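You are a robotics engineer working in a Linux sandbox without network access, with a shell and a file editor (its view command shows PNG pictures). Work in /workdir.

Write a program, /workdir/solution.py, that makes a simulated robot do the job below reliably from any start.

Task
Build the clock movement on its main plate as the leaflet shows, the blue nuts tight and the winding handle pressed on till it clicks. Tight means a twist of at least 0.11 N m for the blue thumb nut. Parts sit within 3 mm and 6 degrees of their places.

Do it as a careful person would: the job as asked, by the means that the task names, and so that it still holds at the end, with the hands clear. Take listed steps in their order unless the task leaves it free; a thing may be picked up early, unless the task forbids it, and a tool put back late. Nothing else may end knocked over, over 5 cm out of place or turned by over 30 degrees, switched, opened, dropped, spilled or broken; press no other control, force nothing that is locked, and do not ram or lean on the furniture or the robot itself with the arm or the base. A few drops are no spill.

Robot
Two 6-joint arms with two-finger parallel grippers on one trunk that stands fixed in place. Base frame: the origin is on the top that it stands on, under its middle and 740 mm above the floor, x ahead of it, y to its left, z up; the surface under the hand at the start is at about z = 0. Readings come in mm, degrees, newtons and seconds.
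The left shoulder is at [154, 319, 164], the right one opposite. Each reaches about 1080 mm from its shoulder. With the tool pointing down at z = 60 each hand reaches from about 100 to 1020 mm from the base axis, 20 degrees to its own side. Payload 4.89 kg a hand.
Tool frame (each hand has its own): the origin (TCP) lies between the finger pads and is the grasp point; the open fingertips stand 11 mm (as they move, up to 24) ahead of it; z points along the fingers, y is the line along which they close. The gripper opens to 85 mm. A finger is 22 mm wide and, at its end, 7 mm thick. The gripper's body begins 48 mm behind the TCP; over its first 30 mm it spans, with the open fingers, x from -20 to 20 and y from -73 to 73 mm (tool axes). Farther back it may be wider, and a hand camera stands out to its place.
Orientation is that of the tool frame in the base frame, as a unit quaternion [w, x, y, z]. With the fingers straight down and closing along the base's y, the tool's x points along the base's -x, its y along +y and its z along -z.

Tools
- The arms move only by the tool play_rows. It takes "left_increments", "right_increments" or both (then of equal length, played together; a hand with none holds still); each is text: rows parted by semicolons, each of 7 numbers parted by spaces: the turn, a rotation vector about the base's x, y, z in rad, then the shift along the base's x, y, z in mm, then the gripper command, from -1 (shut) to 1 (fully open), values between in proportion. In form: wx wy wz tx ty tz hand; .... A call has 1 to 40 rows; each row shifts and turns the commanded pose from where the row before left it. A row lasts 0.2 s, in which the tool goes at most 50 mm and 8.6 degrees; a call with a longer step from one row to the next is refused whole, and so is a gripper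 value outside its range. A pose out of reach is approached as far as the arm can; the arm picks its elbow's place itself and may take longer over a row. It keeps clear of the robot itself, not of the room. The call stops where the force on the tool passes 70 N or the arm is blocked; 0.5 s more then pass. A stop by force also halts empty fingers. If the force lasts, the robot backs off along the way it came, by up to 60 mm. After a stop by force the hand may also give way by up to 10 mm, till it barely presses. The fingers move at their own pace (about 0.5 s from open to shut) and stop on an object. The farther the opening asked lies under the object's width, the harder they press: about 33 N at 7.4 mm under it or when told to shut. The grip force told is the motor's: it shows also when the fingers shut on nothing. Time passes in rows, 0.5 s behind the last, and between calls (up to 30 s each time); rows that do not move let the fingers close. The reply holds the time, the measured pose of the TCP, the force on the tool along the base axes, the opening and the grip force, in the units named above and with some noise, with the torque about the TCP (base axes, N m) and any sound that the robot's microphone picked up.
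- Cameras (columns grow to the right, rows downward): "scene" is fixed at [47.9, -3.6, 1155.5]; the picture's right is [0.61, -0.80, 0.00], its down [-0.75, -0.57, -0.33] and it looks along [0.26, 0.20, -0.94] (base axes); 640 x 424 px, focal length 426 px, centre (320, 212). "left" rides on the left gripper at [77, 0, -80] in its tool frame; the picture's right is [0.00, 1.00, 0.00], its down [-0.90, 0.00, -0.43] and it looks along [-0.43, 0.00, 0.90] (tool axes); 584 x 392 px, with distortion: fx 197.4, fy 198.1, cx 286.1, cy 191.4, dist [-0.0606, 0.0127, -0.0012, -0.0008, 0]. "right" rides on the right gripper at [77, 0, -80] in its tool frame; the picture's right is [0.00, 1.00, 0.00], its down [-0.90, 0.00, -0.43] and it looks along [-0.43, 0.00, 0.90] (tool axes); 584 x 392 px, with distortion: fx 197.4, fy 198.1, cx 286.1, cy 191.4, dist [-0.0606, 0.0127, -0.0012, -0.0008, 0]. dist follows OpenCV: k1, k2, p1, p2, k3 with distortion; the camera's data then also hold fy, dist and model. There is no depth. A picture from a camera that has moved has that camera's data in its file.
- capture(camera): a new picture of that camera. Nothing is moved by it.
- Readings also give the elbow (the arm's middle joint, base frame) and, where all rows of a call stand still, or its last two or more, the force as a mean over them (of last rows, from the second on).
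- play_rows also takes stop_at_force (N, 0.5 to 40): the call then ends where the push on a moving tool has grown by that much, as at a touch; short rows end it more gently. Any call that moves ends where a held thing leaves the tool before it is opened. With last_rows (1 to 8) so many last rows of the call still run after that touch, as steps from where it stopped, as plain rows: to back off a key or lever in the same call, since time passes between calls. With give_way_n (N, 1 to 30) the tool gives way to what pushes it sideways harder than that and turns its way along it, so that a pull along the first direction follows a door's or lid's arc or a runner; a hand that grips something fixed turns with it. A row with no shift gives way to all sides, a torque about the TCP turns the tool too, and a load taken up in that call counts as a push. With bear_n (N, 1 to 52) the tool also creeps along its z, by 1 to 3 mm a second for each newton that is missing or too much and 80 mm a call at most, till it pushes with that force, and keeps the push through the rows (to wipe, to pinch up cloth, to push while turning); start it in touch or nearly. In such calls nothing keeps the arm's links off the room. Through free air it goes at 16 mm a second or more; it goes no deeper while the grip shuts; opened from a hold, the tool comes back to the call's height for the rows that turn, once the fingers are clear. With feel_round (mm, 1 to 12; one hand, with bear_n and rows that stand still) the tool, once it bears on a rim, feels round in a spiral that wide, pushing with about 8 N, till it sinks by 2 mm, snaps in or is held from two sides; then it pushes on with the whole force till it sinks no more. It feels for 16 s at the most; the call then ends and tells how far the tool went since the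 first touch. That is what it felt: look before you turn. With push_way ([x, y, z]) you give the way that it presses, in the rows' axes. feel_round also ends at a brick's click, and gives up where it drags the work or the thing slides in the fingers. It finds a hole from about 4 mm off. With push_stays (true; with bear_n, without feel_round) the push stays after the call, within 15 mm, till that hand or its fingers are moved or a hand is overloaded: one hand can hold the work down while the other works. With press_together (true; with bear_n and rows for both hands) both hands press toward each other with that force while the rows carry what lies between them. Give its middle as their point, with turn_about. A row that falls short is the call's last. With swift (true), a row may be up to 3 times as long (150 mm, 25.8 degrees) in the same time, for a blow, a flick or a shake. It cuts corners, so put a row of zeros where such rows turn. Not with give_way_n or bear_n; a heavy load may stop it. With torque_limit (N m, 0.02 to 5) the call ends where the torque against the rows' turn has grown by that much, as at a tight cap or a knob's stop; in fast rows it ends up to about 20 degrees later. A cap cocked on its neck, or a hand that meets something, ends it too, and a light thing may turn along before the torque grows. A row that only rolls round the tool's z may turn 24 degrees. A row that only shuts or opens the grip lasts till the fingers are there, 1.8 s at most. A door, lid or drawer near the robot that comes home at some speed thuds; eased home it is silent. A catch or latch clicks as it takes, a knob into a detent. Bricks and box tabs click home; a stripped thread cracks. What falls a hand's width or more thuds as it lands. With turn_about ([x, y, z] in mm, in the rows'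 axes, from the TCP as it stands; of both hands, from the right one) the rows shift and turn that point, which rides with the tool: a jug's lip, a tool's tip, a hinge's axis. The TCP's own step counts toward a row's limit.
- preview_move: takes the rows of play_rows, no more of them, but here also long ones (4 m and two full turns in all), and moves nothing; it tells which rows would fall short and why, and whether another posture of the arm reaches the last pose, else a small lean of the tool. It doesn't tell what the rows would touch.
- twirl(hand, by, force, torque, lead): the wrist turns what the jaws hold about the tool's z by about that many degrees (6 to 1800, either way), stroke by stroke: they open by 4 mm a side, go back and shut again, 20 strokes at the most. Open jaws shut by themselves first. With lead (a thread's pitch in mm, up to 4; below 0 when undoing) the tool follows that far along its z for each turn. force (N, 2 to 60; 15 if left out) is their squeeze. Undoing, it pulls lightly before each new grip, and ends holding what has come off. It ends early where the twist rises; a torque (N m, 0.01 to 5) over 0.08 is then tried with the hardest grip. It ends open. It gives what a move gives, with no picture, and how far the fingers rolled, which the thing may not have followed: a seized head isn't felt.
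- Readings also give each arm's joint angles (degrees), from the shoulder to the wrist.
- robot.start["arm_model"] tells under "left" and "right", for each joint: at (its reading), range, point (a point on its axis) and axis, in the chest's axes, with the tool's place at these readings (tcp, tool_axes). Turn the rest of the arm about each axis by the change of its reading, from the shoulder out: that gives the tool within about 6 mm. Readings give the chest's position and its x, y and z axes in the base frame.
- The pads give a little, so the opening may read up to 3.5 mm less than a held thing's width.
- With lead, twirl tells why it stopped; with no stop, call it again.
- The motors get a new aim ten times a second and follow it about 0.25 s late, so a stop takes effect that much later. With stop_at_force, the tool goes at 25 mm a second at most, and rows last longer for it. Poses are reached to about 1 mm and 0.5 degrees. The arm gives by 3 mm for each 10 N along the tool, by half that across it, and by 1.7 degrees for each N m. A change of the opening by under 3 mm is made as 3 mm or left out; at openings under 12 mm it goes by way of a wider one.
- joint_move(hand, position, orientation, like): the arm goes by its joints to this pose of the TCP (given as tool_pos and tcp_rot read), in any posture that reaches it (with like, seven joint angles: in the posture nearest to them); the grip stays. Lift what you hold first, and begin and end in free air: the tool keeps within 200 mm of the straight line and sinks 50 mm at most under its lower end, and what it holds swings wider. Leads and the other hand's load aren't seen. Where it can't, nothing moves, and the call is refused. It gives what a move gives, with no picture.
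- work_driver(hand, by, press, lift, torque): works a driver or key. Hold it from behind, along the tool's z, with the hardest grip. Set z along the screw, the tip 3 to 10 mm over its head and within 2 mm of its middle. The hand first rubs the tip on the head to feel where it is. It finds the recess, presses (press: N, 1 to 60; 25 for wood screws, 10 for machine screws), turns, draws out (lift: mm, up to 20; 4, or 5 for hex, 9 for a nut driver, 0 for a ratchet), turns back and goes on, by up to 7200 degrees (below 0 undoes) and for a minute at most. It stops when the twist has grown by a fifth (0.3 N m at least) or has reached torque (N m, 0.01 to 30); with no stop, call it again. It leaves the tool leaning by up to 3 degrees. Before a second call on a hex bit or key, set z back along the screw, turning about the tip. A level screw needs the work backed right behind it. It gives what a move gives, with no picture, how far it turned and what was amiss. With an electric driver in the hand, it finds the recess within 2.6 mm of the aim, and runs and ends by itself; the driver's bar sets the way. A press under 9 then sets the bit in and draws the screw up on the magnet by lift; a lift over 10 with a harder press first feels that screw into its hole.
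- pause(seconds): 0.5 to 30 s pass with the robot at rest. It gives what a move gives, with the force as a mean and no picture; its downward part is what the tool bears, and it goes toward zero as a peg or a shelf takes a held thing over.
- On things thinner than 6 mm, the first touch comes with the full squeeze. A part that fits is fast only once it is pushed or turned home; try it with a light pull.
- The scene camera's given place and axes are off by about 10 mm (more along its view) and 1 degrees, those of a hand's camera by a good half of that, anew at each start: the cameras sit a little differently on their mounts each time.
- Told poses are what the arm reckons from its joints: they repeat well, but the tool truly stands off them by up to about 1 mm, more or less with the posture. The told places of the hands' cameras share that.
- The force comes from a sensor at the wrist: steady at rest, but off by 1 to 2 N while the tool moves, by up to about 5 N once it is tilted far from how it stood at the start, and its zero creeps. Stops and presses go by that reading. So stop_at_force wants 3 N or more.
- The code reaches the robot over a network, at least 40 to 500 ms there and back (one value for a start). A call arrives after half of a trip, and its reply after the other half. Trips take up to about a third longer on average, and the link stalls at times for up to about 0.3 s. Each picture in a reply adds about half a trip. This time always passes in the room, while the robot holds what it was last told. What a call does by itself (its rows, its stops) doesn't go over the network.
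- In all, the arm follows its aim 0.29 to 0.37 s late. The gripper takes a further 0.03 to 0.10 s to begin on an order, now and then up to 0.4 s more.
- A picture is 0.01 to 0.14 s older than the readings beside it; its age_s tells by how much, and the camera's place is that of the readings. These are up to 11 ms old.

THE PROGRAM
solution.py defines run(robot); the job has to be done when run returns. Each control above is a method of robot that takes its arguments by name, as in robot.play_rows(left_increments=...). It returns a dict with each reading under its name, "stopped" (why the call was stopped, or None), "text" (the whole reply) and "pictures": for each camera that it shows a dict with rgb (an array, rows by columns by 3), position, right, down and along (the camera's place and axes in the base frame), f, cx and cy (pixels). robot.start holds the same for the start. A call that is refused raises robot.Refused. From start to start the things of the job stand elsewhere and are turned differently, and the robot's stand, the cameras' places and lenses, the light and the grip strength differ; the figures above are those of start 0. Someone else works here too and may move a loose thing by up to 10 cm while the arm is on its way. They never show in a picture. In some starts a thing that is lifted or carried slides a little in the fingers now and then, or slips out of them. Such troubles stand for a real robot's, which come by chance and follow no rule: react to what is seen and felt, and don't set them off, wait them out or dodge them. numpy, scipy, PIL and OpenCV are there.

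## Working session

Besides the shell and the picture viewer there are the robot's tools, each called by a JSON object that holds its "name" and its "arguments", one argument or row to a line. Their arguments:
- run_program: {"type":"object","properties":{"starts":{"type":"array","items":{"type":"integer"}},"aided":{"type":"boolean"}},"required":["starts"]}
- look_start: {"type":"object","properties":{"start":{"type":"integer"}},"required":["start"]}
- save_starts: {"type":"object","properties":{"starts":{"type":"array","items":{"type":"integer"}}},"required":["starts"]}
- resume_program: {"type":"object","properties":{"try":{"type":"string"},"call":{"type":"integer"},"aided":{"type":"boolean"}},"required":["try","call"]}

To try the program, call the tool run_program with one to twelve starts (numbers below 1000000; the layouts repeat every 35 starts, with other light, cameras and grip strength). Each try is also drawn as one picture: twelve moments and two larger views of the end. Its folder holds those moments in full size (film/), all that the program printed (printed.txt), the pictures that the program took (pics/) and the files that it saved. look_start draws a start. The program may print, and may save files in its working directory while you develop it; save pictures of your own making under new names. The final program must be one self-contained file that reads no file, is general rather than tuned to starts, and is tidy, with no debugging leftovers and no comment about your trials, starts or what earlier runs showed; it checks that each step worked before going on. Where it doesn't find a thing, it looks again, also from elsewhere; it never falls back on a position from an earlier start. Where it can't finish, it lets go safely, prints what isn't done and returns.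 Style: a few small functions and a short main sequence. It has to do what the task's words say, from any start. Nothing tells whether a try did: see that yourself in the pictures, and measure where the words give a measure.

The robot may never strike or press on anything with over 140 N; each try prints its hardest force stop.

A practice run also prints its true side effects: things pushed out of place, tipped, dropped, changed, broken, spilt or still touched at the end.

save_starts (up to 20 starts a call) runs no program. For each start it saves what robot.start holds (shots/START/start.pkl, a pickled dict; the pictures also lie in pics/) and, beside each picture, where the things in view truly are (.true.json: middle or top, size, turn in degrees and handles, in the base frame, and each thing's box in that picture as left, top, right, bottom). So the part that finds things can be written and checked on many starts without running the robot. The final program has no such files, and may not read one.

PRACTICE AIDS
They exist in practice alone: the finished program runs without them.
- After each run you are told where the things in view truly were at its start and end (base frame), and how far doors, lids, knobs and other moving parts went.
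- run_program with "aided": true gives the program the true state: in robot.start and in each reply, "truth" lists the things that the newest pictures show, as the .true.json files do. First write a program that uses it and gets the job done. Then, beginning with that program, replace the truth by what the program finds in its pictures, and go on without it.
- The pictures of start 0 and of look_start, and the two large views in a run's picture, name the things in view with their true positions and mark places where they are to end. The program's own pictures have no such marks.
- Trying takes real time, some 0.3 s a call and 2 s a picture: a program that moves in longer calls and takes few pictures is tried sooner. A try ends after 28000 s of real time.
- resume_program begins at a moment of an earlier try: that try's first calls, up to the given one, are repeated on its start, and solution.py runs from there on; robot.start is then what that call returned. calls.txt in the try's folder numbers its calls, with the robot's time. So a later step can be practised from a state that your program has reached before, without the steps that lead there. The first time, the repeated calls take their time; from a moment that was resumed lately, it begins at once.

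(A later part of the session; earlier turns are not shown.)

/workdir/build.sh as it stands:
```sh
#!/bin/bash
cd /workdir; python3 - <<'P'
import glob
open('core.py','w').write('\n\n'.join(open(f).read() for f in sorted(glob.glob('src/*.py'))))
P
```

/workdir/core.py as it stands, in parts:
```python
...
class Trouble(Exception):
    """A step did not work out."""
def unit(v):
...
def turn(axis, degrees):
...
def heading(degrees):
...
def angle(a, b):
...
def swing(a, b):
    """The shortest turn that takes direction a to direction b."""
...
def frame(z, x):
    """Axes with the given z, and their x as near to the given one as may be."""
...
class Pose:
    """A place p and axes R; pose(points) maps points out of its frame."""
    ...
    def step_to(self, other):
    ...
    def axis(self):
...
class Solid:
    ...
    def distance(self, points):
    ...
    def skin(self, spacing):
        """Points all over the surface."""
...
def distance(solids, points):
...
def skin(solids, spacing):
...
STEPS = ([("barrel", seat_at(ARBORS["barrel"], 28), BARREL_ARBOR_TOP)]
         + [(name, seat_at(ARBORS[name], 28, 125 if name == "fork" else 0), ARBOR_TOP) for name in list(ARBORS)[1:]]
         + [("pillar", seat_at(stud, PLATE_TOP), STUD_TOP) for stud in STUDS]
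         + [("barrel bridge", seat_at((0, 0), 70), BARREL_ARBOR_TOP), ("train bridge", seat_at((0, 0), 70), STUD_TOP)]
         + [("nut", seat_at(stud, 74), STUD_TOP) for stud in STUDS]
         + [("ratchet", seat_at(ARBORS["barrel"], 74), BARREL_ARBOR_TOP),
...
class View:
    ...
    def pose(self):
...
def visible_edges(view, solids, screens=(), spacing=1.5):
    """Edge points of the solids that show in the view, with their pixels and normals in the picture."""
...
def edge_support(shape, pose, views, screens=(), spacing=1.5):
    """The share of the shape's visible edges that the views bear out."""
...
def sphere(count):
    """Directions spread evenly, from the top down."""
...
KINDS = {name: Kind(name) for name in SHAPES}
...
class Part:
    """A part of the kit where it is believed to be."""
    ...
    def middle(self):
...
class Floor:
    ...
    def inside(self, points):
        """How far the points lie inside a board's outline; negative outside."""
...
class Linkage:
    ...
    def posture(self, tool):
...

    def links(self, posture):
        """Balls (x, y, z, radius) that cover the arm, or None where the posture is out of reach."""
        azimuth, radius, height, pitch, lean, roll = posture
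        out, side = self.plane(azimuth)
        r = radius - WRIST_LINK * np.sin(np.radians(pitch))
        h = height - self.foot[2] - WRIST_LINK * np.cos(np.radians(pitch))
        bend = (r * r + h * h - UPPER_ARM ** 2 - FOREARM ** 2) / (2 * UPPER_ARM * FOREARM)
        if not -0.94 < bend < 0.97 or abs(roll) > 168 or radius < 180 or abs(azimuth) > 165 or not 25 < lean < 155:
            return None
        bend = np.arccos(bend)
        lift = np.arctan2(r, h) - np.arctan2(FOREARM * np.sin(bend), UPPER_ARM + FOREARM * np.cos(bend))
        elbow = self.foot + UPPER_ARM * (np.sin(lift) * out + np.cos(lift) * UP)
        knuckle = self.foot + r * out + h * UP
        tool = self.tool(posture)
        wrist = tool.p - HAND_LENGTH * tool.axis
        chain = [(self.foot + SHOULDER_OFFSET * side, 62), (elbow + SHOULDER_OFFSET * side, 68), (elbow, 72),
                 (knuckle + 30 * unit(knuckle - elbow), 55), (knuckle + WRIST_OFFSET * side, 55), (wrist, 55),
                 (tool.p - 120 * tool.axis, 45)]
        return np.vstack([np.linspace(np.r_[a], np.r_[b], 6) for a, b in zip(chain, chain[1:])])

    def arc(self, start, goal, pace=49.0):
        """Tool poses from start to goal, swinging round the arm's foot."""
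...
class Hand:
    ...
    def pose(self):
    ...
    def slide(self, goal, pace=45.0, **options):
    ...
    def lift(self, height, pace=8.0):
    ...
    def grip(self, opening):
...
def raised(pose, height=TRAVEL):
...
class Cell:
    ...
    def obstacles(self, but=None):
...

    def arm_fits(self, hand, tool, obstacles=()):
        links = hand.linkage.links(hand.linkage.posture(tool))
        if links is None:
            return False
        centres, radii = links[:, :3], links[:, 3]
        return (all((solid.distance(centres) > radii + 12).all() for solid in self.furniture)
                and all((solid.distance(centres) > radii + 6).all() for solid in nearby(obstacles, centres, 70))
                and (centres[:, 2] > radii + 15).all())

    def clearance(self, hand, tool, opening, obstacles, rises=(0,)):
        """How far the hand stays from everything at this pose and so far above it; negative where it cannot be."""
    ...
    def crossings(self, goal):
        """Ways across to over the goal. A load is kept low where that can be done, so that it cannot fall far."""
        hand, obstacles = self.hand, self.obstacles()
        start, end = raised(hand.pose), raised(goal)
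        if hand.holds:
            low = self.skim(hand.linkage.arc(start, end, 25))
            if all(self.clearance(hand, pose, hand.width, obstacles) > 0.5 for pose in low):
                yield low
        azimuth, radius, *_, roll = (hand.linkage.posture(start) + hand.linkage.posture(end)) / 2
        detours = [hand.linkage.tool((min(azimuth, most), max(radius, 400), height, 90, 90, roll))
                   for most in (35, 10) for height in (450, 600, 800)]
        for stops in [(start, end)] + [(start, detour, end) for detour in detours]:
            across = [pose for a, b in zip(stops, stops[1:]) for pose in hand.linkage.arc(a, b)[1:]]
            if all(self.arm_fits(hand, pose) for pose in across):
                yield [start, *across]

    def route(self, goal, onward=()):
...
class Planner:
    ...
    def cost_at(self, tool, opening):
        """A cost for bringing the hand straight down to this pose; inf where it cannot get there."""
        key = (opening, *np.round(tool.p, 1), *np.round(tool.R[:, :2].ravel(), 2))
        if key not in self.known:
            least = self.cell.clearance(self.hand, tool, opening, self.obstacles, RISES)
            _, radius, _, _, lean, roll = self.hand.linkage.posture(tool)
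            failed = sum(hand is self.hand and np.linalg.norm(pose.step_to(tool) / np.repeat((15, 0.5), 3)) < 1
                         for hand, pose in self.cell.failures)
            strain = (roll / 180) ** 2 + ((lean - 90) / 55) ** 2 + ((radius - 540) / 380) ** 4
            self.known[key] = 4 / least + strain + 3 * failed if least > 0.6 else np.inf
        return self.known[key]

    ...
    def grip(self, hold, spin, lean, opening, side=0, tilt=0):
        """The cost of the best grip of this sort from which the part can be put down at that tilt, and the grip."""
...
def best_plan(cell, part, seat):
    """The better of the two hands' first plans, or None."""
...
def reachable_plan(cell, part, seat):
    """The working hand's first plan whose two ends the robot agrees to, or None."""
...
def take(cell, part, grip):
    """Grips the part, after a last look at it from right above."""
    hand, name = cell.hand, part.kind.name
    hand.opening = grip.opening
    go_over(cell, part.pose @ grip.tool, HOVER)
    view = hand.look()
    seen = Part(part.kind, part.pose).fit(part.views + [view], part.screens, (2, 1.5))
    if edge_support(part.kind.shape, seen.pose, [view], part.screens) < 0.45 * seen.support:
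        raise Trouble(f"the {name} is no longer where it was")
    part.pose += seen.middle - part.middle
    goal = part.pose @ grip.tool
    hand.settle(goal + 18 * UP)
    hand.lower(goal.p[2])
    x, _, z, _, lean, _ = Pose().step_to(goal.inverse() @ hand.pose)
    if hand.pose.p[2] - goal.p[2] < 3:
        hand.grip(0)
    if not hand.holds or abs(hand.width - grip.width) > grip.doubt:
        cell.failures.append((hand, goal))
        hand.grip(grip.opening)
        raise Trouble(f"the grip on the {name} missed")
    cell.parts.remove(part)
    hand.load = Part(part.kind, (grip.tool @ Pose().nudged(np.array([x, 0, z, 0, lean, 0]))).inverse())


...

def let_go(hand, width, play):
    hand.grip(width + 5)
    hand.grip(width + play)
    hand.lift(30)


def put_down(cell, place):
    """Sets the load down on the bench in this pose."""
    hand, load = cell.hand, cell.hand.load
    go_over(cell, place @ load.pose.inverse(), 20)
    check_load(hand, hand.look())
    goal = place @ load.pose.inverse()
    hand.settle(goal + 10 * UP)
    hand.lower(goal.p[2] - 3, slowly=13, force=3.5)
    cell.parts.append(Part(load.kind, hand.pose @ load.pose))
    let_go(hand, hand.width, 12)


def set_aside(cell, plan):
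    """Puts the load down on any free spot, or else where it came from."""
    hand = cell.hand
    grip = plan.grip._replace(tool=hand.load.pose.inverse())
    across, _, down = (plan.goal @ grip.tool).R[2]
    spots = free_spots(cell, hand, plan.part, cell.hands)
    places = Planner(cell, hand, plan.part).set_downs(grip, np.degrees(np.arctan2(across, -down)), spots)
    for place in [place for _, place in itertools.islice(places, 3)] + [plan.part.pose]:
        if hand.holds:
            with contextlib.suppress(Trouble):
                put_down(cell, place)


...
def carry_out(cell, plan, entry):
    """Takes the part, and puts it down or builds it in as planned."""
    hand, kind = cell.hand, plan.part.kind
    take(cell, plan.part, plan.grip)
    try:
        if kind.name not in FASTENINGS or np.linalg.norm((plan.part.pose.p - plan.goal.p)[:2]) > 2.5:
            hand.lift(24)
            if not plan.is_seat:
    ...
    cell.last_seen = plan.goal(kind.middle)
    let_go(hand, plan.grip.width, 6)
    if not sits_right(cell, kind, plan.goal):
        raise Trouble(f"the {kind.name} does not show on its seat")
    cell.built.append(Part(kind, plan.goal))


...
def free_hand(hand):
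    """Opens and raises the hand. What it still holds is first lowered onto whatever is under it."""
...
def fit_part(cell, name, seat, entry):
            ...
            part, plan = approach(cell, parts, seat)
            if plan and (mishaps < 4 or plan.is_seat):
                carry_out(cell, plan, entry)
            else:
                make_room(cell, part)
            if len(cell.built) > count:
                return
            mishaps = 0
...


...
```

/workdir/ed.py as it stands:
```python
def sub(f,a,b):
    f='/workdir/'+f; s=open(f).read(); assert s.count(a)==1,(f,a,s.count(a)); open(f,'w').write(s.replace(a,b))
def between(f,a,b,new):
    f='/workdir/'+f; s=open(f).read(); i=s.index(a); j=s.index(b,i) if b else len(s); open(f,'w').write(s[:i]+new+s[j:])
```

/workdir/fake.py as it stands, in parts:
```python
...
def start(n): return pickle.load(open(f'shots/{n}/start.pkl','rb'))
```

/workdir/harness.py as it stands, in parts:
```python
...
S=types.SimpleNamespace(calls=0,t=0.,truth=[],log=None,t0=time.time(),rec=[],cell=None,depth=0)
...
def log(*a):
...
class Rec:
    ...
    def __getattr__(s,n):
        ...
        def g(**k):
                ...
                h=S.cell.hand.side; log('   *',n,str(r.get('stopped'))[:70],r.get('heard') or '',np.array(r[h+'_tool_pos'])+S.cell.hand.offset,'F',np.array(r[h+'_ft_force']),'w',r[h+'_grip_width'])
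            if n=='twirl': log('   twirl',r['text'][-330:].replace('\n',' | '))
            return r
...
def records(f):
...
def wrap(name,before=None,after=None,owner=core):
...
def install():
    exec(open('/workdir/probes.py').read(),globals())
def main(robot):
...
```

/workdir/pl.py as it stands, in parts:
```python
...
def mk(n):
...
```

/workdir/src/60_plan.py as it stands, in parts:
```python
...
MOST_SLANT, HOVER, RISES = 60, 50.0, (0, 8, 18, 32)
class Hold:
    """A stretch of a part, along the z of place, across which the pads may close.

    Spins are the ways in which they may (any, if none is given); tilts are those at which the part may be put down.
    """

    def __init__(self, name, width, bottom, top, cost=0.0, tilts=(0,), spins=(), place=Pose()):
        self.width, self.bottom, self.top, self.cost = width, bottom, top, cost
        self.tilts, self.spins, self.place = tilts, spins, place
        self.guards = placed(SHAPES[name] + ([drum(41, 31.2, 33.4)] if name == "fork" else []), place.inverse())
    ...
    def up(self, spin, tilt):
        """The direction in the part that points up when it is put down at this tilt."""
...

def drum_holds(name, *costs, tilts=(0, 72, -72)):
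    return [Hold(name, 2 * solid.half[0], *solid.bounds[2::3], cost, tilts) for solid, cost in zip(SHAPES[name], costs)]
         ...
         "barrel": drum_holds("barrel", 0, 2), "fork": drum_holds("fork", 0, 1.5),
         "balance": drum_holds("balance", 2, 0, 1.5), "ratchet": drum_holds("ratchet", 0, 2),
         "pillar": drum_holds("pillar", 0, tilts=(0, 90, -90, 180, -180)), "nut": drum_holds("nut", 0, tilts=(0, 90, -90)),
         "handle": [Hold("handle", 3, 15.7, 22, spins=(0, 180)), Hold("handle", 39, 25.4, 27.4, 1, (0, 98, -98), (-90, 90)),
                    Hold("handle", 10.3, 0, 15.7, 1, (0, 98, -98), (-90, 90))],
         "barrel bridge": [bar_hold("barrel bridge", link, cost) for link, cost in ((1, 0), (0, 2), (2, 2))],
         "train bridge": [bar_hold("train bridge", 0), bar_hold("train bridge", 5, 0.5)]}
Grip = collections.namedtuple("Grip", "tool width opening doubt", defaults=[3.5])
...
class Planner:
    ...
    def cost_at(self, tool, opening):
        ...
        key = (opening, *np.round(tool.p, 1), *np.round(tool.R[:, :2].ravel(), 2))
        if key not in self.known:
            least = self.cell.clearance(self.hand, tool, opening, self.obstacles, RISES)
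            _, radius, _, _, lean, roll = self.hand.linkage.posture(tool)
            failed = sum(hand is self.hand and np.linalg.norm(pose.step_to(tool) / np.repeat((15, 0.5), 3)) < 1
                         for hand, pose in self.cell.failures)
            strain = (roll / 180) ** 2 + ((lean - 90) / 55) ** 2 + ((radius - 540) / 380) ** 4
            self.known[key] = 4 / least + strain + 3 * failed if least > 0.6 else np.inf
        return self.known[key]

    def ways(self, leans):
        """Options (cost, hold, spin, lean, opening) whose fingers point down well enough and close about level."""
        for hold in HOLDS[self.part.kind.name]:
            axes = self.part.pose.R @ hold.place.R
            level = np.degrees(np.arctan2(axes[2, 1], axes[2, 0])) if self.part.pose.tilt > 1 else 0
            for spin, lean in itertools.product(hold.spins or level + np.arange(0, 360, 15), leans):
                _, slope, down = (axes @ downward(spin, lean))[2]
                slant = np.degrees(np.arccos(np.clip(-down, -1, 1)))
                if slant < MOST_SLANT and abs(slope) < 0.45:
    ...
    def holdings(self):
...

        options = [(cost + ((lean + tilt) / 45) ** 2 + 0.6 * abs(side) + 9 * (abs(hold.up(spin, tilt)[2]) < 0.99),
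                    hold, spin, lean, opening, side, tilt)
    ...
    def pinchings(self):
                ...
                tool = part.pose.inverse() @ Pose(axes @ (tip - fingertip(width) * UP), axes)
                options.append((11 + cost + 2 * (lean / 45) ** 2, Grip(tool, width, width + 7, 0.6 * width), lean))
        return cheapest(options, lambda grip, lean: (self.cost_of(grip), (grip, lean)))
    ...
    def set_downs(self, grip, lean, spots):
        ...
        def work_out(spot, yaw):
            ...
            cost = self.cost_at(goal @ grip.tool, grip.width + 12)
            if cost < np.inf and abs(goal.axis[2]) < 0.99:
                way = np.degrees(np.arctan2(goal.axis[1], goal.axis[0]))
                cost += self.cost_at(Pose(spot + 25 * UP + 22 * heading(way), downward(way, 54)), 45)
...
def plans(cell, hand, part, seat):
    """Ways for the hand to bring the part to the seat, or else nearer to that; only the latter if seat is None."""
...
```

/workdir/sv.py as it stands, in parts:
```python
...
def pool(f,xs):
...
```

View /workdir/v/m.png

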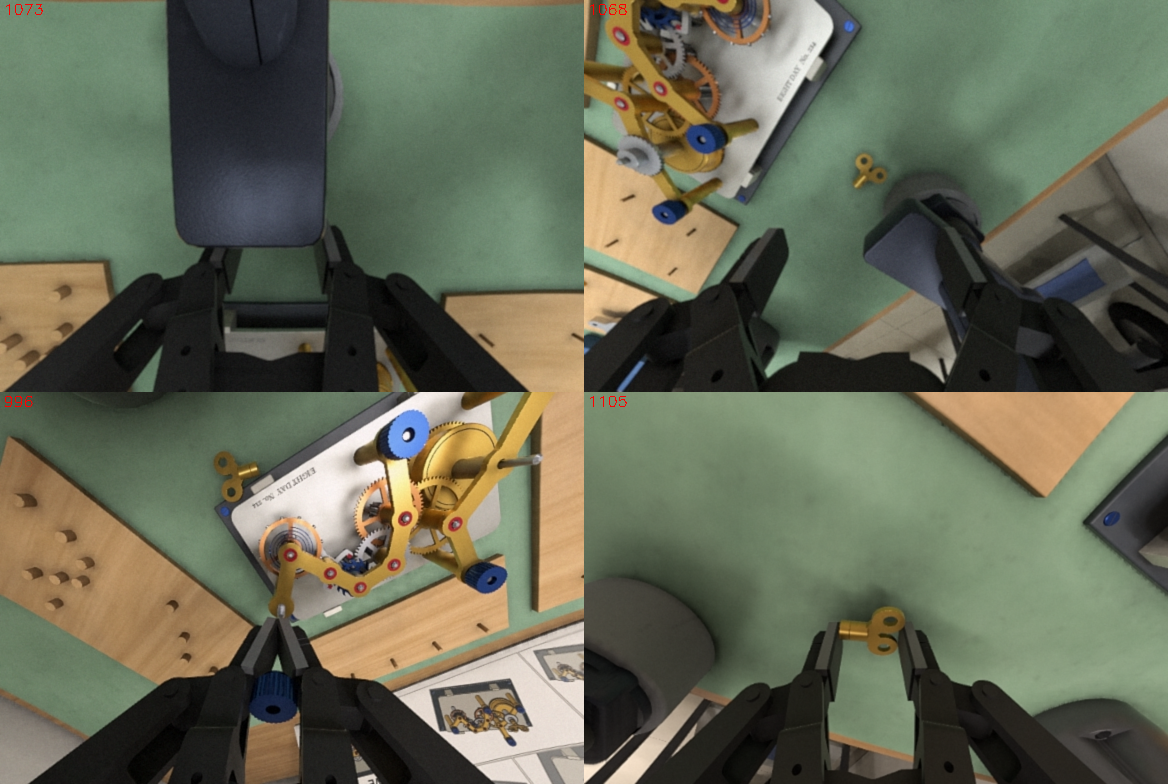

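```bash
cd /workdir && cat > s2.py <<'E'
h=cell.hands[1]; print(h.pose.p,h.pose.R,h.linkage.posture(h.pose),robot.start['right_joint angles'],cell.hands[0].linkage.posture(cell.hands[0].pose))
E
echo '{"script":"s2.py","ckpt":"runs/028_start30/ck1.pkl"}' > dev.json; sed -n '226,246p' runs/028_start30/calls.txt | tr '\n' ';'
```

```text
226 353.1 s play_rows;227 354.7 s play_rows;228 356.2 s play_rows;229 356.3 s preview_move;230 357.2 s preview_move;231 364.5 s play_rows;232 364.6 s capture;233 366.1 s play_rows;234 367.4 s play_rows;235 368.8 s play_rows;236 370.1 s play_rows;237 371.4 s play_rows;238 374.8 s play_rows;239 376.1 s play_rows;240 377.4 s play_rows;241 378.5 s play_rows;242 380.3 s play_rows;243 381.6 s play_rows;244 384.1 s play_rows;245 385.9 s play_rows;246 387.1 s play_rows;
```

{"name": "resume_program", "arguments": {
  "try": "028_start30",
  "call": 244
}}

```text
start 30: the program ran to its end; ended at 384 s after 0 calls; force stops 0; side effects: none; picture: runs/029_start30/film.png
truly, at the start (base frame, mm): mainspring barrel middle [219.0, 315.0, 29.0], turned -176.0 degrees; centre wheel middle [107.0, 102.0, 21.0], turned 78.0 degrees; third wheel middle [27.0, 207.0, 21.0], turned 56.0 degrees; fourth wheel middle [356.0, 394.0, 29.0], turned -95.0 degrees; escape wheel middle [311.0, 247.0, 29.0], turned 127.0 degrees; pallet fork middle [465.0, 410.0, 21.0], turned 133.0 degrees; balance wheel middle [120.0, 188.0, 21.0], turned -114.0 degrees; ratchet wheel middle [441.0, 324.0, 14.0], turned -74.0 degrees; barrel bridge middle [358.0, -182.0, 20.0], turned -95.0 degrees; train bridge middle [191.0, -188.0, 20.0], turned -95.0 degrees; brass pillar middle [379.0, -34.0, 30.0], turned 51.0 degrees; brass pillar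 middle [419.0, 127.0, 30.0], turned 159.0 degrees; brass pillar middle [434.0, 16.0, 30.0], turned -21.0 degrees; brass pillar middle [339.0, 143.0, 10.0], turned -95.0 degrees; blue thumb nut middle [434.0, 187.0, 15.0], turned -161.0 degrees; blue thumb nut middle [226.0, -53.0, 9.0], turned -179.0 degrees
truly, at the end (base frame, mm): mainspring barrel middle [234.0, 128.0, 49.0], turned 171.0 degrees; centre wheel middle [39.0, -147.0, 18.0], turned -160.0 degrees; third wheel middle [27.0, 207.0, 21.0], turned 56.0 degrees; fourth wheel middle [356.0, 394.0, 29.0], turned -95.0 degrees; escape wheel middle [311.0, 247.0, 29.0], turned 127.0 degrees; pallet fork middle [465.0, 410.0, 21.0], turned 133.0 degrees; balance wheel middle [120.0, 188.0, 21.0], turned -114.0 degrees; ratchet wheel middle [441.0, 324.0, 14.0], turned -74.0 degrees; barrel bridge middle [358.0, -182.0, 20.0], turned -95.0 degrees; train bridge middle [191.0, -188.0, 20.0], turned -95.0 degrees; brass pillar middle [379.0, -34.0, 30.0], turned 51.0 degrees; brass pillar middle [419.0, 127.0, 30.0], turned 159.0 degrees; brass pillar middle [434.0, 16.0, 30.0], turned -21.0 degrees; brass pillar middle [339.0, 143.0, 10.0], turned -95.0 degrees; blue thumb nut middle [434.0, 187.0, 15.0], turned -161.0 degrees; blue thumb nut middle [226.0, -53.0, 9.0], turned -179.0 degrees
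[  59.1 -143.   169.6] [[-0.7  0.  -0.7]
 [ 0.   1.  -0. ]
 [ 0.7 -0.  -0.7]] [ 33.3 301.2 332.2 132.7  66.1  23.9] [33.2, -16.9, 0.0, 132.7, 73.1, 66.1, 23.9] [ 90.  279.9 934.7  90.   90.2  -0.2]
rss 90 cpu 1 built 1 calls 0 sim 0 real 0
```

```bash
cd /workdir && cat > e1.py <<'E'
from ed import *
f='src/40_arm.py'
sub(f,'''    def links(self, posture):
        """Balls (x, y, z, radius) that cover the arm, or None where the posture is out of reach."""
''','''    def links(self, posture, spare=12):
        """Balls (x, y, z, radius) that cover the arm, or None where the posture is too near its limits."""
''')
sub(f,'''        if not -0.94 < bend < 0.97 or abs(roll) > 168 or radius < 180 or abs(azimuth) > 165 or not 25 < lean < 155:
            return None
''','''        if min(180 - abs(roll), radius - 168, 177 - abs(azimuth), 77 - abs(lean - 90), 500 * (0.994 - abs(bend))) < spare:
            return None
''')
sub(f,"bend = np.arccos(bend)","bend = np.arccos(np.clip(bend, -1, 1))")
f='src/50_cell.py'
sub(f,'''    def arm_fits(self, hand, tool, obstacles=()):
        links = hand.linkage.links(hand.linkage.posture(tool))
''','''    def arm_fits(self, hand, tool, obstacles=(), spare=12):
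        links = hand.linkage.links(hand.linkage.posture(tool), spare)
''')
sub(f,"> radii + 12).all() for solid in self.furniture)","> radii + spare).all() for solid in self.furniture)")
sub(f,'''        for stops in [(start, end)] + [(start, detour, end) for detour in detours]:
            across = [pose for a, b in zip(stops, stops[1:]) for pose in hand.linkage.arc(a, b)[1:]]
            if all(self.arm_fits(hand, pose) for pose in across):
                yield [start, *across]
''','''        spare = 12 if self.arm_fits(hand, start) else -3
        for stops in [(start, end)] + [(start, detour, end) for detour in detours]:
            across = [pose for a, b in zip(stops, stops[1:]) for pose in hand.linkage.arc(a, b)[1:]]
            if all(self.arm_fits(hand, pose, spare=spare) for pose in across):
                yield [start, *across]
''')
f='src/60_plan.py'
sub(f,'''            self.known[key] = 4 / least + strain + 3 * failed if least > 0.6 else np.inf
''','''            is_free = least > 0.6 and self.cell.arm_fits(self.hand, raised(tool))
            self.known[key] = 4 / least + strain + 3 * failed if is_free else np.inf
''')
f='src/70_build.py'
sub(f,'''    if edge_support(part.kind.shape, seen.pose, [view], part.screens) < 0.45 * seen.support:
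''','''    in_sight = len(visible_edges(view, seen.solids, part.screens)[0]) > 25
    if in_sight and edge_support(part.kind.shape, seen.pose, [view], part.screens) < 0.45 * seen.support:
''')
sub(f,'''def let_go(hand, width, play):
    hand.grip(width + 5)
    hand.grip(width + play)
    hand.lift(30)


''','''def let_go(hand, width, play):
    hand.grip(width + 5)
    hand.grip(width + play)


''')
sub(f,'''    let_go(hand, hand.width, 12)
''','''    let_go(hand, hand.width, 12)
    back = hand.pose + -40 * hand.pose.axis
    if 30 < place.tilt < 80 and cell.clearance(hand, back, hand.width, cell.obstacles(but=cell.parts[-1])) > 0:
        hand.slide(back, 4)  # the part now leans on the fingers
    hand.lift(30)
''')
sub(f,'''    let_go(hand, plan.grip.width, 6)
''','''    let_go(hand, plan.grip.width, 6)
    hand.lift(30)
''')
sub(f,'''    hand = cell.hand
    hand.grip(0)
    for _, (start''','''    hand = cell.hand
    free_hand(hand)
    hand.grip(0)
    for _, (start''')
sub(f,'''            if plan and (mishaps < 4 or plan.is_seat):
                carry_out(cell, plan, entry)
            else:
''','''            if plan and (mishaps < 4 or plan.is_seat):
                carry_out(cell, plan, entry)
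            elif not mishaps:
                raise Trouble(f"no grip on the {name} was found")
            else:
''')
sub('harness.py',"            if n=='twirl':","            if n=='preview_move' and 'every row' not in r['text']: log('   refused',S.goal,r['text'][:150].replace('\\n',' '))\n            if n=='twirl':")
open('probes.py','a').write('''wrap('route',before=lambda cell,goal,onward=():setattr(S,'goal','%s %s s%.0f'%(cell.hand.side,goal.p,180-goal.tilt)),owner=Cell); S.goal=''
''')
E
python3 e1.py && ./build.sh && cat > s2.py <<'E'
for h in cell.hands: print(h.side,h.pose.p)
cell.hand=cell.hands[0]
cell.parts=[Part(KINDS['handle'],p) for r in records('/workdir/runs/028_start9/rec.pkl') if r['tag']=='stock' and r['call']==1193 for k,p in r['found']]
seat=cell.plate@STEPS[-1][1]
import core
for call in (1193,1226,1272):
    cell.parts=[Part(KINDS['handle'],p) for r in records('/workdir/runs/028_start9/rec.pkl') if r['tag']=='stock' and r['call']==call for k,p in r['found']]
    core.reachable_plan(cell,cell.parts[0],seat)
E
echo '{"script":"s2.py","ckpt":"runs/028_start9/ck18.pkl"}' > dev.json
```

```text
(no output)
```

{"name": "resume_program", "arguments": {
  "try": "028_start9",
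  "call": 1193
}}

```text
start 9: the program ran to its end; ended at 2727 s after 28 calls; force stops 0; side effects: none; picture: runs/030_start9/film.png
truly, at the start (base frame, mm): mainspring barrel middle [38.0, 110.0, 21.0], turned -32.0 degrees; centre wheel middle [215.0, -83.0, 27.0], turned 175.0 degrees; third wheel middle [339.0, 219.0, 29.0], turned -35.0 degrees; fourth wheel middle [120.0, 109.0, 21.0], turned 50.0 degrees; escape wheel middle [85.0, 261.0, 21.0], turned 20.0 degrees; pallet fork middle [320.0, 360.0, 21.0], turned 51.0 degrees; balance wheel middle [335.0, 9.0, 16.0], turned 101.0 degrees; ratchet wheel middle [474.0, 336.0, 6.0], turned 135.0 degrees; barrel bridge middle [359.0, -213.0, 20.0], turned -88.0 degrees; train bridge middle [194.0, -242.0, 20.0], turned -88.0 degrees; brass pillar middle [432.0, 26.0, 30.0], turned -149.0 degrees; brass pillar middle [321.0, 161.0, 6.0], turned 90.0 degrees; brass pillar middle [327.0, -42.0, 20.0], turned 32.0 degrees; brass pillar middle [462.0, -280.0, 22.0], turned -72.0 degrees; blue thumb nut middle [404.0, 112.0, 15.0], turned 146.0 degrees; blue thumb nut middle [326.0, 63.0, 9.0], turned -92.0 degrees
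truly, at the end (base frame, mm): fourth wheel middle [260.0, 10.0, 49.0], turned 96.0 degrees; escape wheel middle [264.0, -14.0, 49.0], turned 19.0 degrees; pallet fork middle [241.0, -30.0, 49.0], turned 34.0 degrees; balance wheel middle [222.0, -44.0, 49.0], turned 125.0 degrees; train bridge middle [230.0, -19.0, 72.0], turned -90.0 degrees; brass pillar middle [201.0, 106.0, 48.0], turned -89.0 degrees; brass pillar middle [252.0, -67.0, 48.0], turned -5.0 degrees; blue thumb nut middle [252.0, -67.0, 81.0], turned 6.0 degrees; winding handle middle [51.0, -164.0, 5.0], turned -32.0 degrees; bridge board middle [277.0, -238.0, 9.0], turned -88.0 degrees; pillar board middle [398.0, 20.0, 11.0], turned -90.0 degrees
left [  51.4 -143.8   70. ]
right [ -73.5 -140.2  692.3]
rss 100 cpu 4 built 18 calls 28 sim 0 real 10
```

```bash
cd /workdir; cut -c1-260 runs/030_start9/log.txt
```

```text
[1 0 1]    refused left [  40.3 -180.3   23.9] s53 left hand would fall short: row 28, 29, 30, 32, 33 (row 28: the arm would meet the other arm; short by 4.0 mm and 8.0 degrees; no clear posture reache
[2 0 1]    refused left [  40.3 -180.3   23.9] s53 left hand would fall short: row 33, 34, 36, 37 (row 33: the arm would meet the other arm; short by 14.0 mm and 5.0 degrees; no clear posture reaches t
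[3 0 2]    refused left [  40.3 -180.3   23.9] s53 left hand would fall short: row 34, 35, 37, 38 (row 34: the arm would meet the other arm; short by 16.0 mm and 5.0 degrees; no clear posture reaches t
[5 0 3]  plan left relay t98 [ 99.1 -70.6   7.2] c12.6 w10.3/20.3 s3/2 tip [ 0. -3.  4.]
[6 0 4]    refused left [  99.3 -108.6   23.8] s52 left hand would fall short: row 29 (row 29: the arm would meet the other arm; short by 30.0 mm and 0.0 degrees; no clear posture reaches the last pose
[7 0 4]    refused left [  99.3 -108.6   23.8] s52 left hand would fall short: row 34 (row 34: the arm would meet the other arm; short by 29.0 mm and 0.0 degrees; no clear posture reaches the last pose
[8 0 4]    refused left [  99.3 -108.6   23.8] s52 left hand would fall short: row 34 (row 34: the arm would meet the other arm; short by 30.0 mm and 0.0 degrees; no clear posture reaches the last pose
[10 0 5]    refused left [  13.9 -153.3   28.3] s2 left hand would fall short: row 22, 23, 24 (row 22: the arm would meet the robot's body; short by 16.0 mm and 0.0 degrees; no clear posture reaches th
[11 0 6]    refused left [  13.9 -153.3   28.3] s2 left hand would fall short: row 28, 29, 30 (row 28: the arm would meet the robot's body; short by 15.0 mm and 0.0 degrees; no clear posture reaches th
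[12 0 6]    refused left [  13.9 -153.3   28.3] s2 left hand would fall short: row 29, 30, 31 (row 29: the arm would meet the robot's body; short by 15.0 mm and 0.0 degrees; no clear posture reaches th
[13 0 6]    refused left [  13.9 -153.3   28.3] s2 left hand would fall short: row 31, 32, 33 (row 31: the arm would meet the robot's body; short by 16.0 mm and 0.0 degrees; no clear posture reaches th
[14 0 6]    refused left [  13.9 -153.3   28.3] s2 left hand would fall short: row 36, 37, 38 (row 36: the arm would meet the robot's body; short by 15.0 mm and 0.0 degrees; no clear posture reaches th
[15 0 7]    refused left [  13.9 -153.3   28.3] s2 left hand would fall short: row 37, 38, 39 (row 37: the arm would meet the robot's body; short by 15.0 mm and 0.0 degrees; no clear posture reaches th
[16 0 7]    refused left [  13.9 -153.3   28.3] s2 left hand would fall short: row 38, 39, 40 (row 38: the arm would meet the robot's body; short by 16.0 mm and 0.0 degrees; no clear posture reaches th
[18 0 7]  plan left relay t98 [  27.2 -199.3    7.2] c12.5 w10.3/20.3 s2/2 tip [ 0. -3.  4.]
[20 0 8]    refused left [ 140.3 -232.9   41. ] s50 left hand would fall short: row 12, 13, 14, 15, 16, 17, 18, 19, 20, 21, 22, 23 (row 12: the arm would meet the robot's body; short by 3.0 mm and 3.0 d
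[21 0 8]    refused left [ 140.3 -232.9   41. ] s50 left hand would fall short: row 26, 27, 28, 29, 30 (row 26: the arm would meet the robot's body; short by 10.0 mm and 2.0 degrees; no clear posture re
[22 0 9]    refused left [ 140.3 -232.9   41. ] s50 left hand would fall short: row 27, 28, 29, 30, 31 (row 27: the arm would meet the robot's body; short by 8.0 mm and 2.0 degrees; no clear posture rea
[23 0 9]    refused left [ 140.3 -232.9   41. ] s50 left hand would fall short: row 29, 30, 31, 32, 33 (row 29: the arm would meet the robot's body; short by 5.0 mm and 1.0 degrees; no clear posture rea
[24 0 9]    refused left [ 140.3 -232.9   41. ] s50 left hand would fall short: row 35, 36, 37, 38 (row 35: the arm would meet the robot's body; short by 40.0 mm and 6.0 degrees; no clear posture reache
[25 0 9]    refused left [ 140.3 -232.9   41. ] s50 left hand would fall short: row 36, 37, 38, 39 (row 36: the arm would meet the robot's body; short by 42.0 mm and 6.0 degrees; no clear posture reache
[26 0 10]    refused left [ 140.3 -232.9   41. ] s50 left hand would fall short: row 37, 38, 39, 40 (row 37: the arm would meet the robot's body; short by 44.0 mm and 6.0 degrees; no clear posture reache
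[28 0 10]  plan left relay t0 [ 279.3 -225.7    8. ] c9.0 w39.0/49.0 s52/50 tip [-0.   4.5 18.4]
```

```bash
cd /workdir && export OMP_NUM_THREADS=1 OPENBLAS_NUM_THREADS=1 && cat > e1.py <<'E'
from ed import *
f='src/60_plan.py'
between(f,'''        if key not in self.known:''','''    def ways(self''','''        if key not in self.known:
            least = self.cell.clearance(self.hand, tool, opening, self.obstacles, RISES)
            is_free = least > 0.6 and self.cell.arm_fits(self.hand, raised(tool))
            self.known[key] = 4 / least + self.strain(tool) if is_free else np.inf
        return self.known[key]

    def strain(self, tool):
        """A cost for poses near the arm's limits, near the robot's body, or like one that has failed."""
        _, radius, _, _, lean, roll = posture = self.hand.linkage.posture(tool)
        wrist = self.hand.linkage.links(posture)[18:]
        room = (distance(self.cell.body, wrist[:, :3]) - wrist[:, 3]).min()
        failed = sum(hand is self.hand and np.linalg.norm(pose.step_to(tool) / np.repeat((15, 0.5), 3)) < 1
                     for hand, pose in self.cell.failures)
        return ((roll / 180) ** 2 + ((lean - 90) / 55) ** 2 + ((radius - 540) / 380) ** 4
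                + np.interp(room, (10, 45), (4, 0)) + 3 * failed)

''')
E
python3 e1.py && ./build.sh && cat > t2.py <<'E'
from pl import *
import harness,core
np.set_printoptions(precision=1,suppress=True)
cell=mk(9); R=[r for r in harness.records('/workdir/runs/028_start9/rec.pkl') if r['tag']=='stock' and r['call']>1060]
cell.built=[Part(*x) for x in R[0]['built']]; seat=cell.plate@STEPS[-1][1]
for r in R:
    cell.parts=[Part(*x) for x in r['found']]; part=cell.parts[0]; out=''
    for h in cell.hands:
      for plan in itertools.islice(plans(cell,h,part,seat),1):
        rooms=[]
        for t in (part.pose@plan.grip.tool,plan.goal@plan.grip.tool):
            w=h.linkage.links(h.linkage.posture(t))[18:]; rooms.append(int((distance(cell.body,w[:,:3])-w[:,3]).min()))
        out+=' | %s t%d %s c%.1f w%d %s'%(h.side,plan.goal.tilt,plan.goal.p[:2].round(),plan.cost,plan.grip.width,rooms)
    print(r['call'],part.middle.round(),out)
E
python3 t2.py
```

```text
1068 [85.  8.  6.]  | left t101 [  63. -155.] c18.3 w36 [42, 52] | right t98 [ 40. 191.] c21.3 w10 [61, 42]
1084 [84.  8.  6.]  | left t101 [  63. -155.] c18.2 w36 [42, 52] | right t98 [ 40. 191.] c21.3 w10 [61, 42]
1100 [85.  8.  6.]  | left t101 [  63. -155.] c18.1 w36 [42, 52] | right t98 [ 40. 191.] c21.2 w10 [61, 42]
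1116 [84.  8.  6.]  | left t101 [  63. -155.] c18.2 w36 [42, 52] | right t98 [ 40. 191.] c21.3 w10 [61, 42]
1132 [85.  8.  6.]  | left t101 [  63. -155.] c18.1 w36 [42, 52] | right t98 [ 40. 191.] c21.4 w10 [62, 42]
1155 [84. 51.  5.]  | left t98 [  96. -118.] c15.6 w10 [30, 62] | right t98 [ 30. 203.] c15.8 w10 [54, 96]
1193 [  51. -163.    6.]  | left t0 [ 270. -208.] c13.1 w39 [-13, 48] | right t98 [ 360. -175.] c16.3 w10 [41, 116]
1226 [ 99. -89.   6.]  | left t0 [ 270. -208.] c12.8 w39 [-5, 48] | right t98 [ 360. -175.] c16.6 w10 [26, 129]
1272 [  43. -208.    5.]  | left t0 [ 270. -208.] c9.1 w39 [50, 48] | right t98 [ 366. -169.] c18.9 w10 [58, 139]
1310 [ 281. -225.   26.]  | left t0 [234.  78.] c1.7 w3 [166, 173] | right t0 [234.  78.] c2.0 w3 [55, 155]
```

```bash
cd /workdir && export OMP_NUM_THREADS=1 OPENBLAS_NUM_THREADS=1 && cat > rp.py <<'E'
"""offline: every rest pose of every kind through the planner"""
from pl import *
np.set_printoptions(precision=1,suppress=True)
def com(kind):
    g=np.random.default_rng(0).uniform(kind.skin.min(0),kind.skin.max(0),(60000,3)); return g[distance(kind.shape,g)<0].mean(0)
COM={k:com(K) for k,K in KINDS.items()}
def settle(kind,pose):
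    P=kind.skin-COM[kind.name]; u=pose.R[2].copy(); h=lambda u:-(P@u.T).min(0)
    for step in (.03,.01):
        for _ in range(300):
            F=frame(u,np.array([.3,.5,.81])); C=unit(u+step*np.array([heading(a) for a in range(0,360,15)])@F.T); H=h(C)
            if H.min()>h(u)-step*.3: break
            u=C[H.argmin()]
    R=swing(pose.R@u,UP)@pose.R
    if angle(R[:,2],UP)<3: R=frame(UP,R[:,0])
    m=pose(kind.middle); p=Pose(m-R@kind.middle,R); return p+UP*(pose(kind.skin)[:,2].min()-p(kind.skin)[:,2].min())
def rests(kind):
    out=[]
    for u in sphere(60):
        p=settle(kind,Pose(R=swing(u,UP)))
        if all(abs(p.tilt-q.tilt)>7 or (not kind.is_round and angle(np.abs(p.R[2]),np.abs(q.R[2]))>25) for q in out): out.append(p)
    return sorted(out,key=lambda p:p.tilt)
def one(a):
    name,n,xy,yaw=a; cell=mk(n); kind=KINDS[name]; seat=cell.plate@[s for k,s,e in STEPS if k==name][0]; res=[]
    cell.parts=[p for p in cell.parts if p.kind is not kind and np.linalg.norm(p.middle[:2]-xy)>70]; keep=cell.parts
    for rest in rests(kind):
        if rest.tilt<1: continue
        R=turn(UP,yaw)@rest.R; p=Pose(np.r_[xy,0]-R@kind.middle,R); p=p+UP*(8*(cell.floor.inside(np.r_[xy,0])>0)-p(kind.skin)[:,2].min()); part=Part(kind,p); cell.parts=keep+[part]; out='t%d'%p.tilt
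        for k in range(5):
            plan=best_plan(cell,part,seat)
            if not plan: out+=' NOPLAN'; break
            if plan.is_seat: break
            part.pose=settle(kind,plan.goal)
            if name=='pillar' and part.pose.tilt>170: part.pose=part.pose@Pose((0,0,44),DOWN)
            out+=' >%d(%d w%d c%d)'%(part.pose.tilt,plan.goal.tilt,plan.grip.width,plan.cost)
        else: out+=' LOOP'
        res.append(out)
    return name+': '+' | '.join(res)
if __name__=='__main__':
    names=sys.argv[1:] or [k for k in KINDS if k not in HOLES]
    for r in pool(one,[(k,*w) for k in names for w in ((30,(110,130),40),(3,(330,200),200))]): print(r,flush=True)
E
timeout 570 python3 rp.py
```

```text
barrel: t103 >103(72 w11 c14) >0(0 w11 c6) | t128 >104(72 w50 c17) >0(0 w11 c7) | t179 >103(72 w50 c19) >0(0 w11 c7)
barrel: t103 >0(0 w11 c7) | t128 >104(72 w50 c16) >0(0 w11 c6) | t179 >103(71 w50 c19) >0(0 w11 c5)
centre: t46 >0(0 w11 c3) | t90 >46(72 w11 c13) >0(0 w11 c3) | t135 >46(72 w11 c14) >0(0 w11 c3) | t179 >46(72 w11 c18) >0(0 w11 c3)
centre: t46 >0(0 w11 c3) | t90 >0(0 w11 c5) | t135 >46(71 w11 c16) >0(0 w11 c3) | t179 >46(71 w11 c18) >0(0 w11 c2)
third: t55 >0(0 w11 c3) | t136 >55(72 w11 c15) >0(0 w11 c3) | t179 >55(72 w11 c18) >0(0 w11 c3)
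third: t55 >0(0 w11 c3) | t136 >55(72 w11 c17) >0(0 w11 c3) | t179 >55(72 w11 c19) >0(0 w11 c3)
fourth: t65 >0(0 w11 c5) | t136 >65(72 w11 c15) >0(0 w11 c4) | t179 >65(72 w11 c18) >0(0 w11 c4)
fourth: t65 >0(0 w11 c4) | t136 >65(72 w11 c16) >0(0 w11 c4) | t179 >65(72 w11 c19) >0(0 w11 c3)
escape: t77 >0(0 w25 c8) | t179 >77(72 w11 c20) >0(0 w11 c6)
escape: t77 >0(0 w11 c6) | t179 >77(72 w11 c19) >0(0 w11 c5)
fork: t61 >0(0 w11 c6) | t67 >0(0 w11 c6) | t76 >0(0 w11 c7) | t76 >0(0 w11 c9) | t124 >76(72 w8 c15) >0(0 w11 c5) | t151 >76(71 w8 c18) >0(0 w11 c5) | t179 >76(72 w8 c19) >0(0 w11 c5)
fork: t61 >0(0 w11 c4) | t67 >0(0 w11 c6) | t76 >0(0 w11 c9) | t76 >0(0 w11 c5) | t124 >76(72 w8 c15) >0(0 w11 c5) | t151 >61(72 w8 c16) >0(0 w11 c4) | t179 >76(72 w8 c19) >0(0 w11 c5)
balance: t66 >0(0 w40 c6) | t179 >66(72 w8 c20) >0(0 w40 c4)
balance: t66 >0(0 w40 c4) | t179 >179(179 w40 c14) >179(179 w39 c14) >179(179 w39 c14) >179(179 w40 c14) >179(179 w39 c14) LOOP
pillar: t89 >0(180 w11 c7) | t179 >0(180 w11 c2)
pillar: t89 >0(180 w11 c8) | t179 >0(180 w11 c2)
nut: t56 >0(0 w17 c4) | t90 >90(90 w17 c13) >0(0 w17 c10) | t179 >179(179 w17 c14) >179(179 w17 c14) >179(179 w17 c13) >179(179 w17 c14) >179(179 w17 c13) LOOP
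nut: t56 >0(0 w17 c4) | t90 >0(0 w17 c10) | t179 >179(179 w17 c14) >179(179 w17 c14) >179(179 w17 c13) >179(179 w17 c13) >179(179 w17 c13) LOOP
ratchet: t135 >0(71 w28 c17) | t179 >179(179 w28 c14) >179(179 w28 c14) >179(179 w28 c13) >0(72 w28 c25)
ratchet: t135 >0(72 w28 c16) | t179 >179(179 w28 c14) >179(179 w28 c14) >179(179 w28 c13) >179(179 w28 c13) >179(179 w28 c13) LOOP
handle: t58 >0(0 w3 c6) | t100 >100(98 w10 c13) >0(0 w39 c11) | t179 >100(98 w10 c18) >0(0 w39 c11)
handle: t58 >0(0 w3 c5) | t100 >100(98 w10 c14) >0(0 w39 c12) | t179 >100(98 w10 c16) >0(0 w39 c12)
```

```bash
cd /workdir && export OMP_NUM_THREADS=1 OPENBLAS_NUM_THREADS=1 && cat > e1.py <<'E'
from ed import *
f='src/60_plan.py'
sub(f,'''         "balance": drum_holds("balance", 2, 0, 1.5), "ratchet": drum_holds("ratchet", 0, 2),
         "pillar": drum_holds("pillar", 0, tilts=(0, 90, -90, 180, -180)), "nut": drum_holds("nut", 0, tilts=(0, 90, -90)),
         "handle": [Hold("handle", 3, 15.7, 22, spins=(0, 180)), Hold("handle", 39, 25.4, 27.4, 1, (0, 98, -98), (-90, 90)),
                    Hold("handle", 10.3, 0, 15.7, 1, (0, 98, -98), (-90, 90))],
''','''         "balance": drum_holds("balance", 2, 0, 1.5), "ratchet": drum_holds("ratchet", 0, 2, tilts=(72, 135)),
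         "pillar": drum_holds("pillar", 0, tilts=(90, 180)), "nut": drum_holds("nut", 0, tilts=(90, 112)),
         "handle": [Hold("handle", 3, 15.7, 22, spins=(0, 180)), Hold("handle", 39, 25.4, 27.4, 1, (98,), (-90, 90)),
                    Hold("handle", 10.3, 0, 15.7, 1, (98,), (-90, 90))],
''')
sub(f,"def drum_holds(name, *costs, tilts=(0, 72, -72)):","def drum_holds(name, *costs, tilts=(76,)):")
sub(f,"cost=0.0, tilts=(0,), spins=(), place=Pose()):","cost=0.0, tilts=(), spins=(), place=Pose()):")
sub(f,"self.tilts, self.spins, self.place = tilts, spins, place","self.tilts, self.spins, self.place = (0, *tilts, *np.negative(tilts)), spins, place")
sub(f,'''Spins are the ways in which they may (any, if none is given); tilts are those at which the part may be put down.''','''Spins are the ways in which they may (any, if none is given); at the tilts, too, the part may be put down.''')
sub(f,"0.6 * abs(side) + 9 * (abs(hold.up(spin, tilt)[2]) < 0.99),","0.6 * abs(side) + abs(tilt) % 180 / 8,")
sub(f,"options.append((11 + cost + 2 * (lean / 45) ** 2, Grip(tool, width, width + 7, 0.6 * width), lean))",
 "cost += 8 + part.pose.tilt / 8 + 2 * (lean / 45) ** 2\n                options.append((cost, Grip(tool, width, width + 7, 0.6 * width), lean))")
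sub(f,"if cost < np.inf and abs(goal.axis[2]) < 0.99:\n                way = np.degrees(np.arctan2(goal.axis[1], goal.axis[0]))","if cost < np.inf and abs(goal.axis[2]) < 0.99:\n                way = np.degrees(np.arctan2(goal.axis[1], goal.axis[0]))")
E
python3 e1.py && ./build.sh && timeout 570 python3 rp.py balance nut ratchet barrel centre
```

```text
balance: t66 >0(0 w40 c6) | t179 >66(76 w8 c19) >0(0 w40 c4)
balance: t66 >0(0 w40 c4) | t179 >65(75 w8 c18) >0(0 w40 c3)
nut: t56 >0(0 w17 c4) | t90 >0(0 w17 c13) | t179 >89(112 w17 c21) >0(0 w17 c8)
nut: t56 >0(0 w17 c4) | t90 >0(0 w17 c10) | t179 >89(112 w17 c20) >0(0 w17 c7)
ratchet: t135 >0(71 w28 c17) | t179 >135(135 w28 c23) >0(72 w28 c15)
ratchet: t135 >0(72 w28 c16) | t179 >135(135 w28 c23) >0(72 w28 c17)
barrel: t103 >103(75 w11 c14) >0(0 w11 c6) | t128 >103(76 w50 c17) >0(0 w11 c6) | t179 >103(76 w50 c19) >0(0 w11 c6)
barrel: t103 >0(0 w11 c7) | t128 >103(75 w50 c16) >0(0 w11 c6) | t179 >103(75 w50 c19) >0(0 w11 c5)
centre: t46 >0(0 w11 c3) | t90 >46(76 w11 c13) >0(0 w11 c3) | t135 >46(76 w11 c15) >0(0 w11 c3) | t179 >46(76 w11 c19) >0(0 w11 c3)
centre: t46 >0(0 w11 c3) | t90 >0(0 w11 c5) | t135 >46(75 w11 c16) >0(0 w11 c3) | t179 >46(75 w11 c18) >0(0 w11 c2)
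```

```bash
cd /workdir; python3 - <<'E'
import glob,re
for f in sorted(glob.glob('runs/02[1-8]*/log.txt')):
    took=None; n=0; out=[]
    for l in open(f):
        m=re.match(r'\[(\d+) (\d+) \d+\] +(.*)',l)
        if not m: continue
        if m[3].startswith('took'): took=(int(m[2]),m[3][5:40]); n+=1
        if 'left the tool' in m[3] and m[3].startswith('*') or 'held thing' in m[3] and m[3].startswith('*'): out.append('%ss after %s: %s %s'%(int(m[2])-took[0],re.sub(' +',' ',took[1]),re.search(r'row \d+',m[3])[0],re.search(r'\[.*?\]',m[3])[0]))
        if 'not where' in m[3] or 'no longer' in m[3]: out.append('moved@%s'%m[2])
    print(f.split('/')[1],n,out)
E
```

```text
021_start14 21 ['moved@2034']
021_start23 21 []
021_start3 22 []
022_start14 0 []
023_start14 0 []
024_start0 29 ['moved@663']
024_start10 8 []
024_start13 9 []
024_start21 18 []
024_start25 25 ['71s after pillar [376.7 -98.6 30.2] t0 su0.7: row 2 [ 509.8 -364.5   38.9]', '7s after pillar [ 444.4 -714.3 6.1] t90 s: row 20 [ 458.3 -647.2  169.8]', '2s after train bridge [ 173.1 -620.1 20.4]: row 4 [ 152.6 -579.4   65.1]', '5s after nut [ 445.5 -713.8 6.8] t0 su0.7: row 8 [ 464.1 -571.3  169.8]', 'moved@2888']
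024_start29 9 []
024_start8 30 []
024_start9 0 ['moved@213']
025_start25 19 ['1s after pillar [ 447.3 -709.4 17.8] t0 su: row 5 [ 447.2 -709.    77.7]', 'moved@621']
025_start60 0 []
025_start61 21 []
025_start62 20 ['4s after centre [ 66.6 115.3 21.7] t0 su0.7: row 10 [149.   -1.8  75.8]']
025_start63 21 ['5s after pillar [ 454.9 -197.2 17.7] t0 su: row 10 [ 476.5 -389.8   81.5]']
025_start64 19 ['moved@741']
027_start60 0 []
028_start13 25 []
028_start17 24 []
028_start19 24 []
028_start25 32 ['4s after fourth [ 396.6 -150.3 28.9] t0 su: row 7 [ 353.8 -264.6  152.1]', '58s after pillar [379.1 -98.4 30.2] t0 su0.6: row 2 [ 509.6 -364.8   39.4]', '1s after handle [428.4 -80.5 25.8] t0 su0.7: row 5 [428.9 -80.6  74.1]']
028_start30 3 ['moved@256']
028_start34 24 []
028_start9 33 ['moved@310', 'moved@2472', 'moved@2503', 'moved@2534', 'moved@2565']
```

```bash
cd /workdir && echo '{}' > dev.json && ./build.sh && python3 -c "import core" && du -sh runs && df -h . | tail -1
```

```text
4.7G	runs
/dev/vda        252G  6.5G   75G   8% /
```

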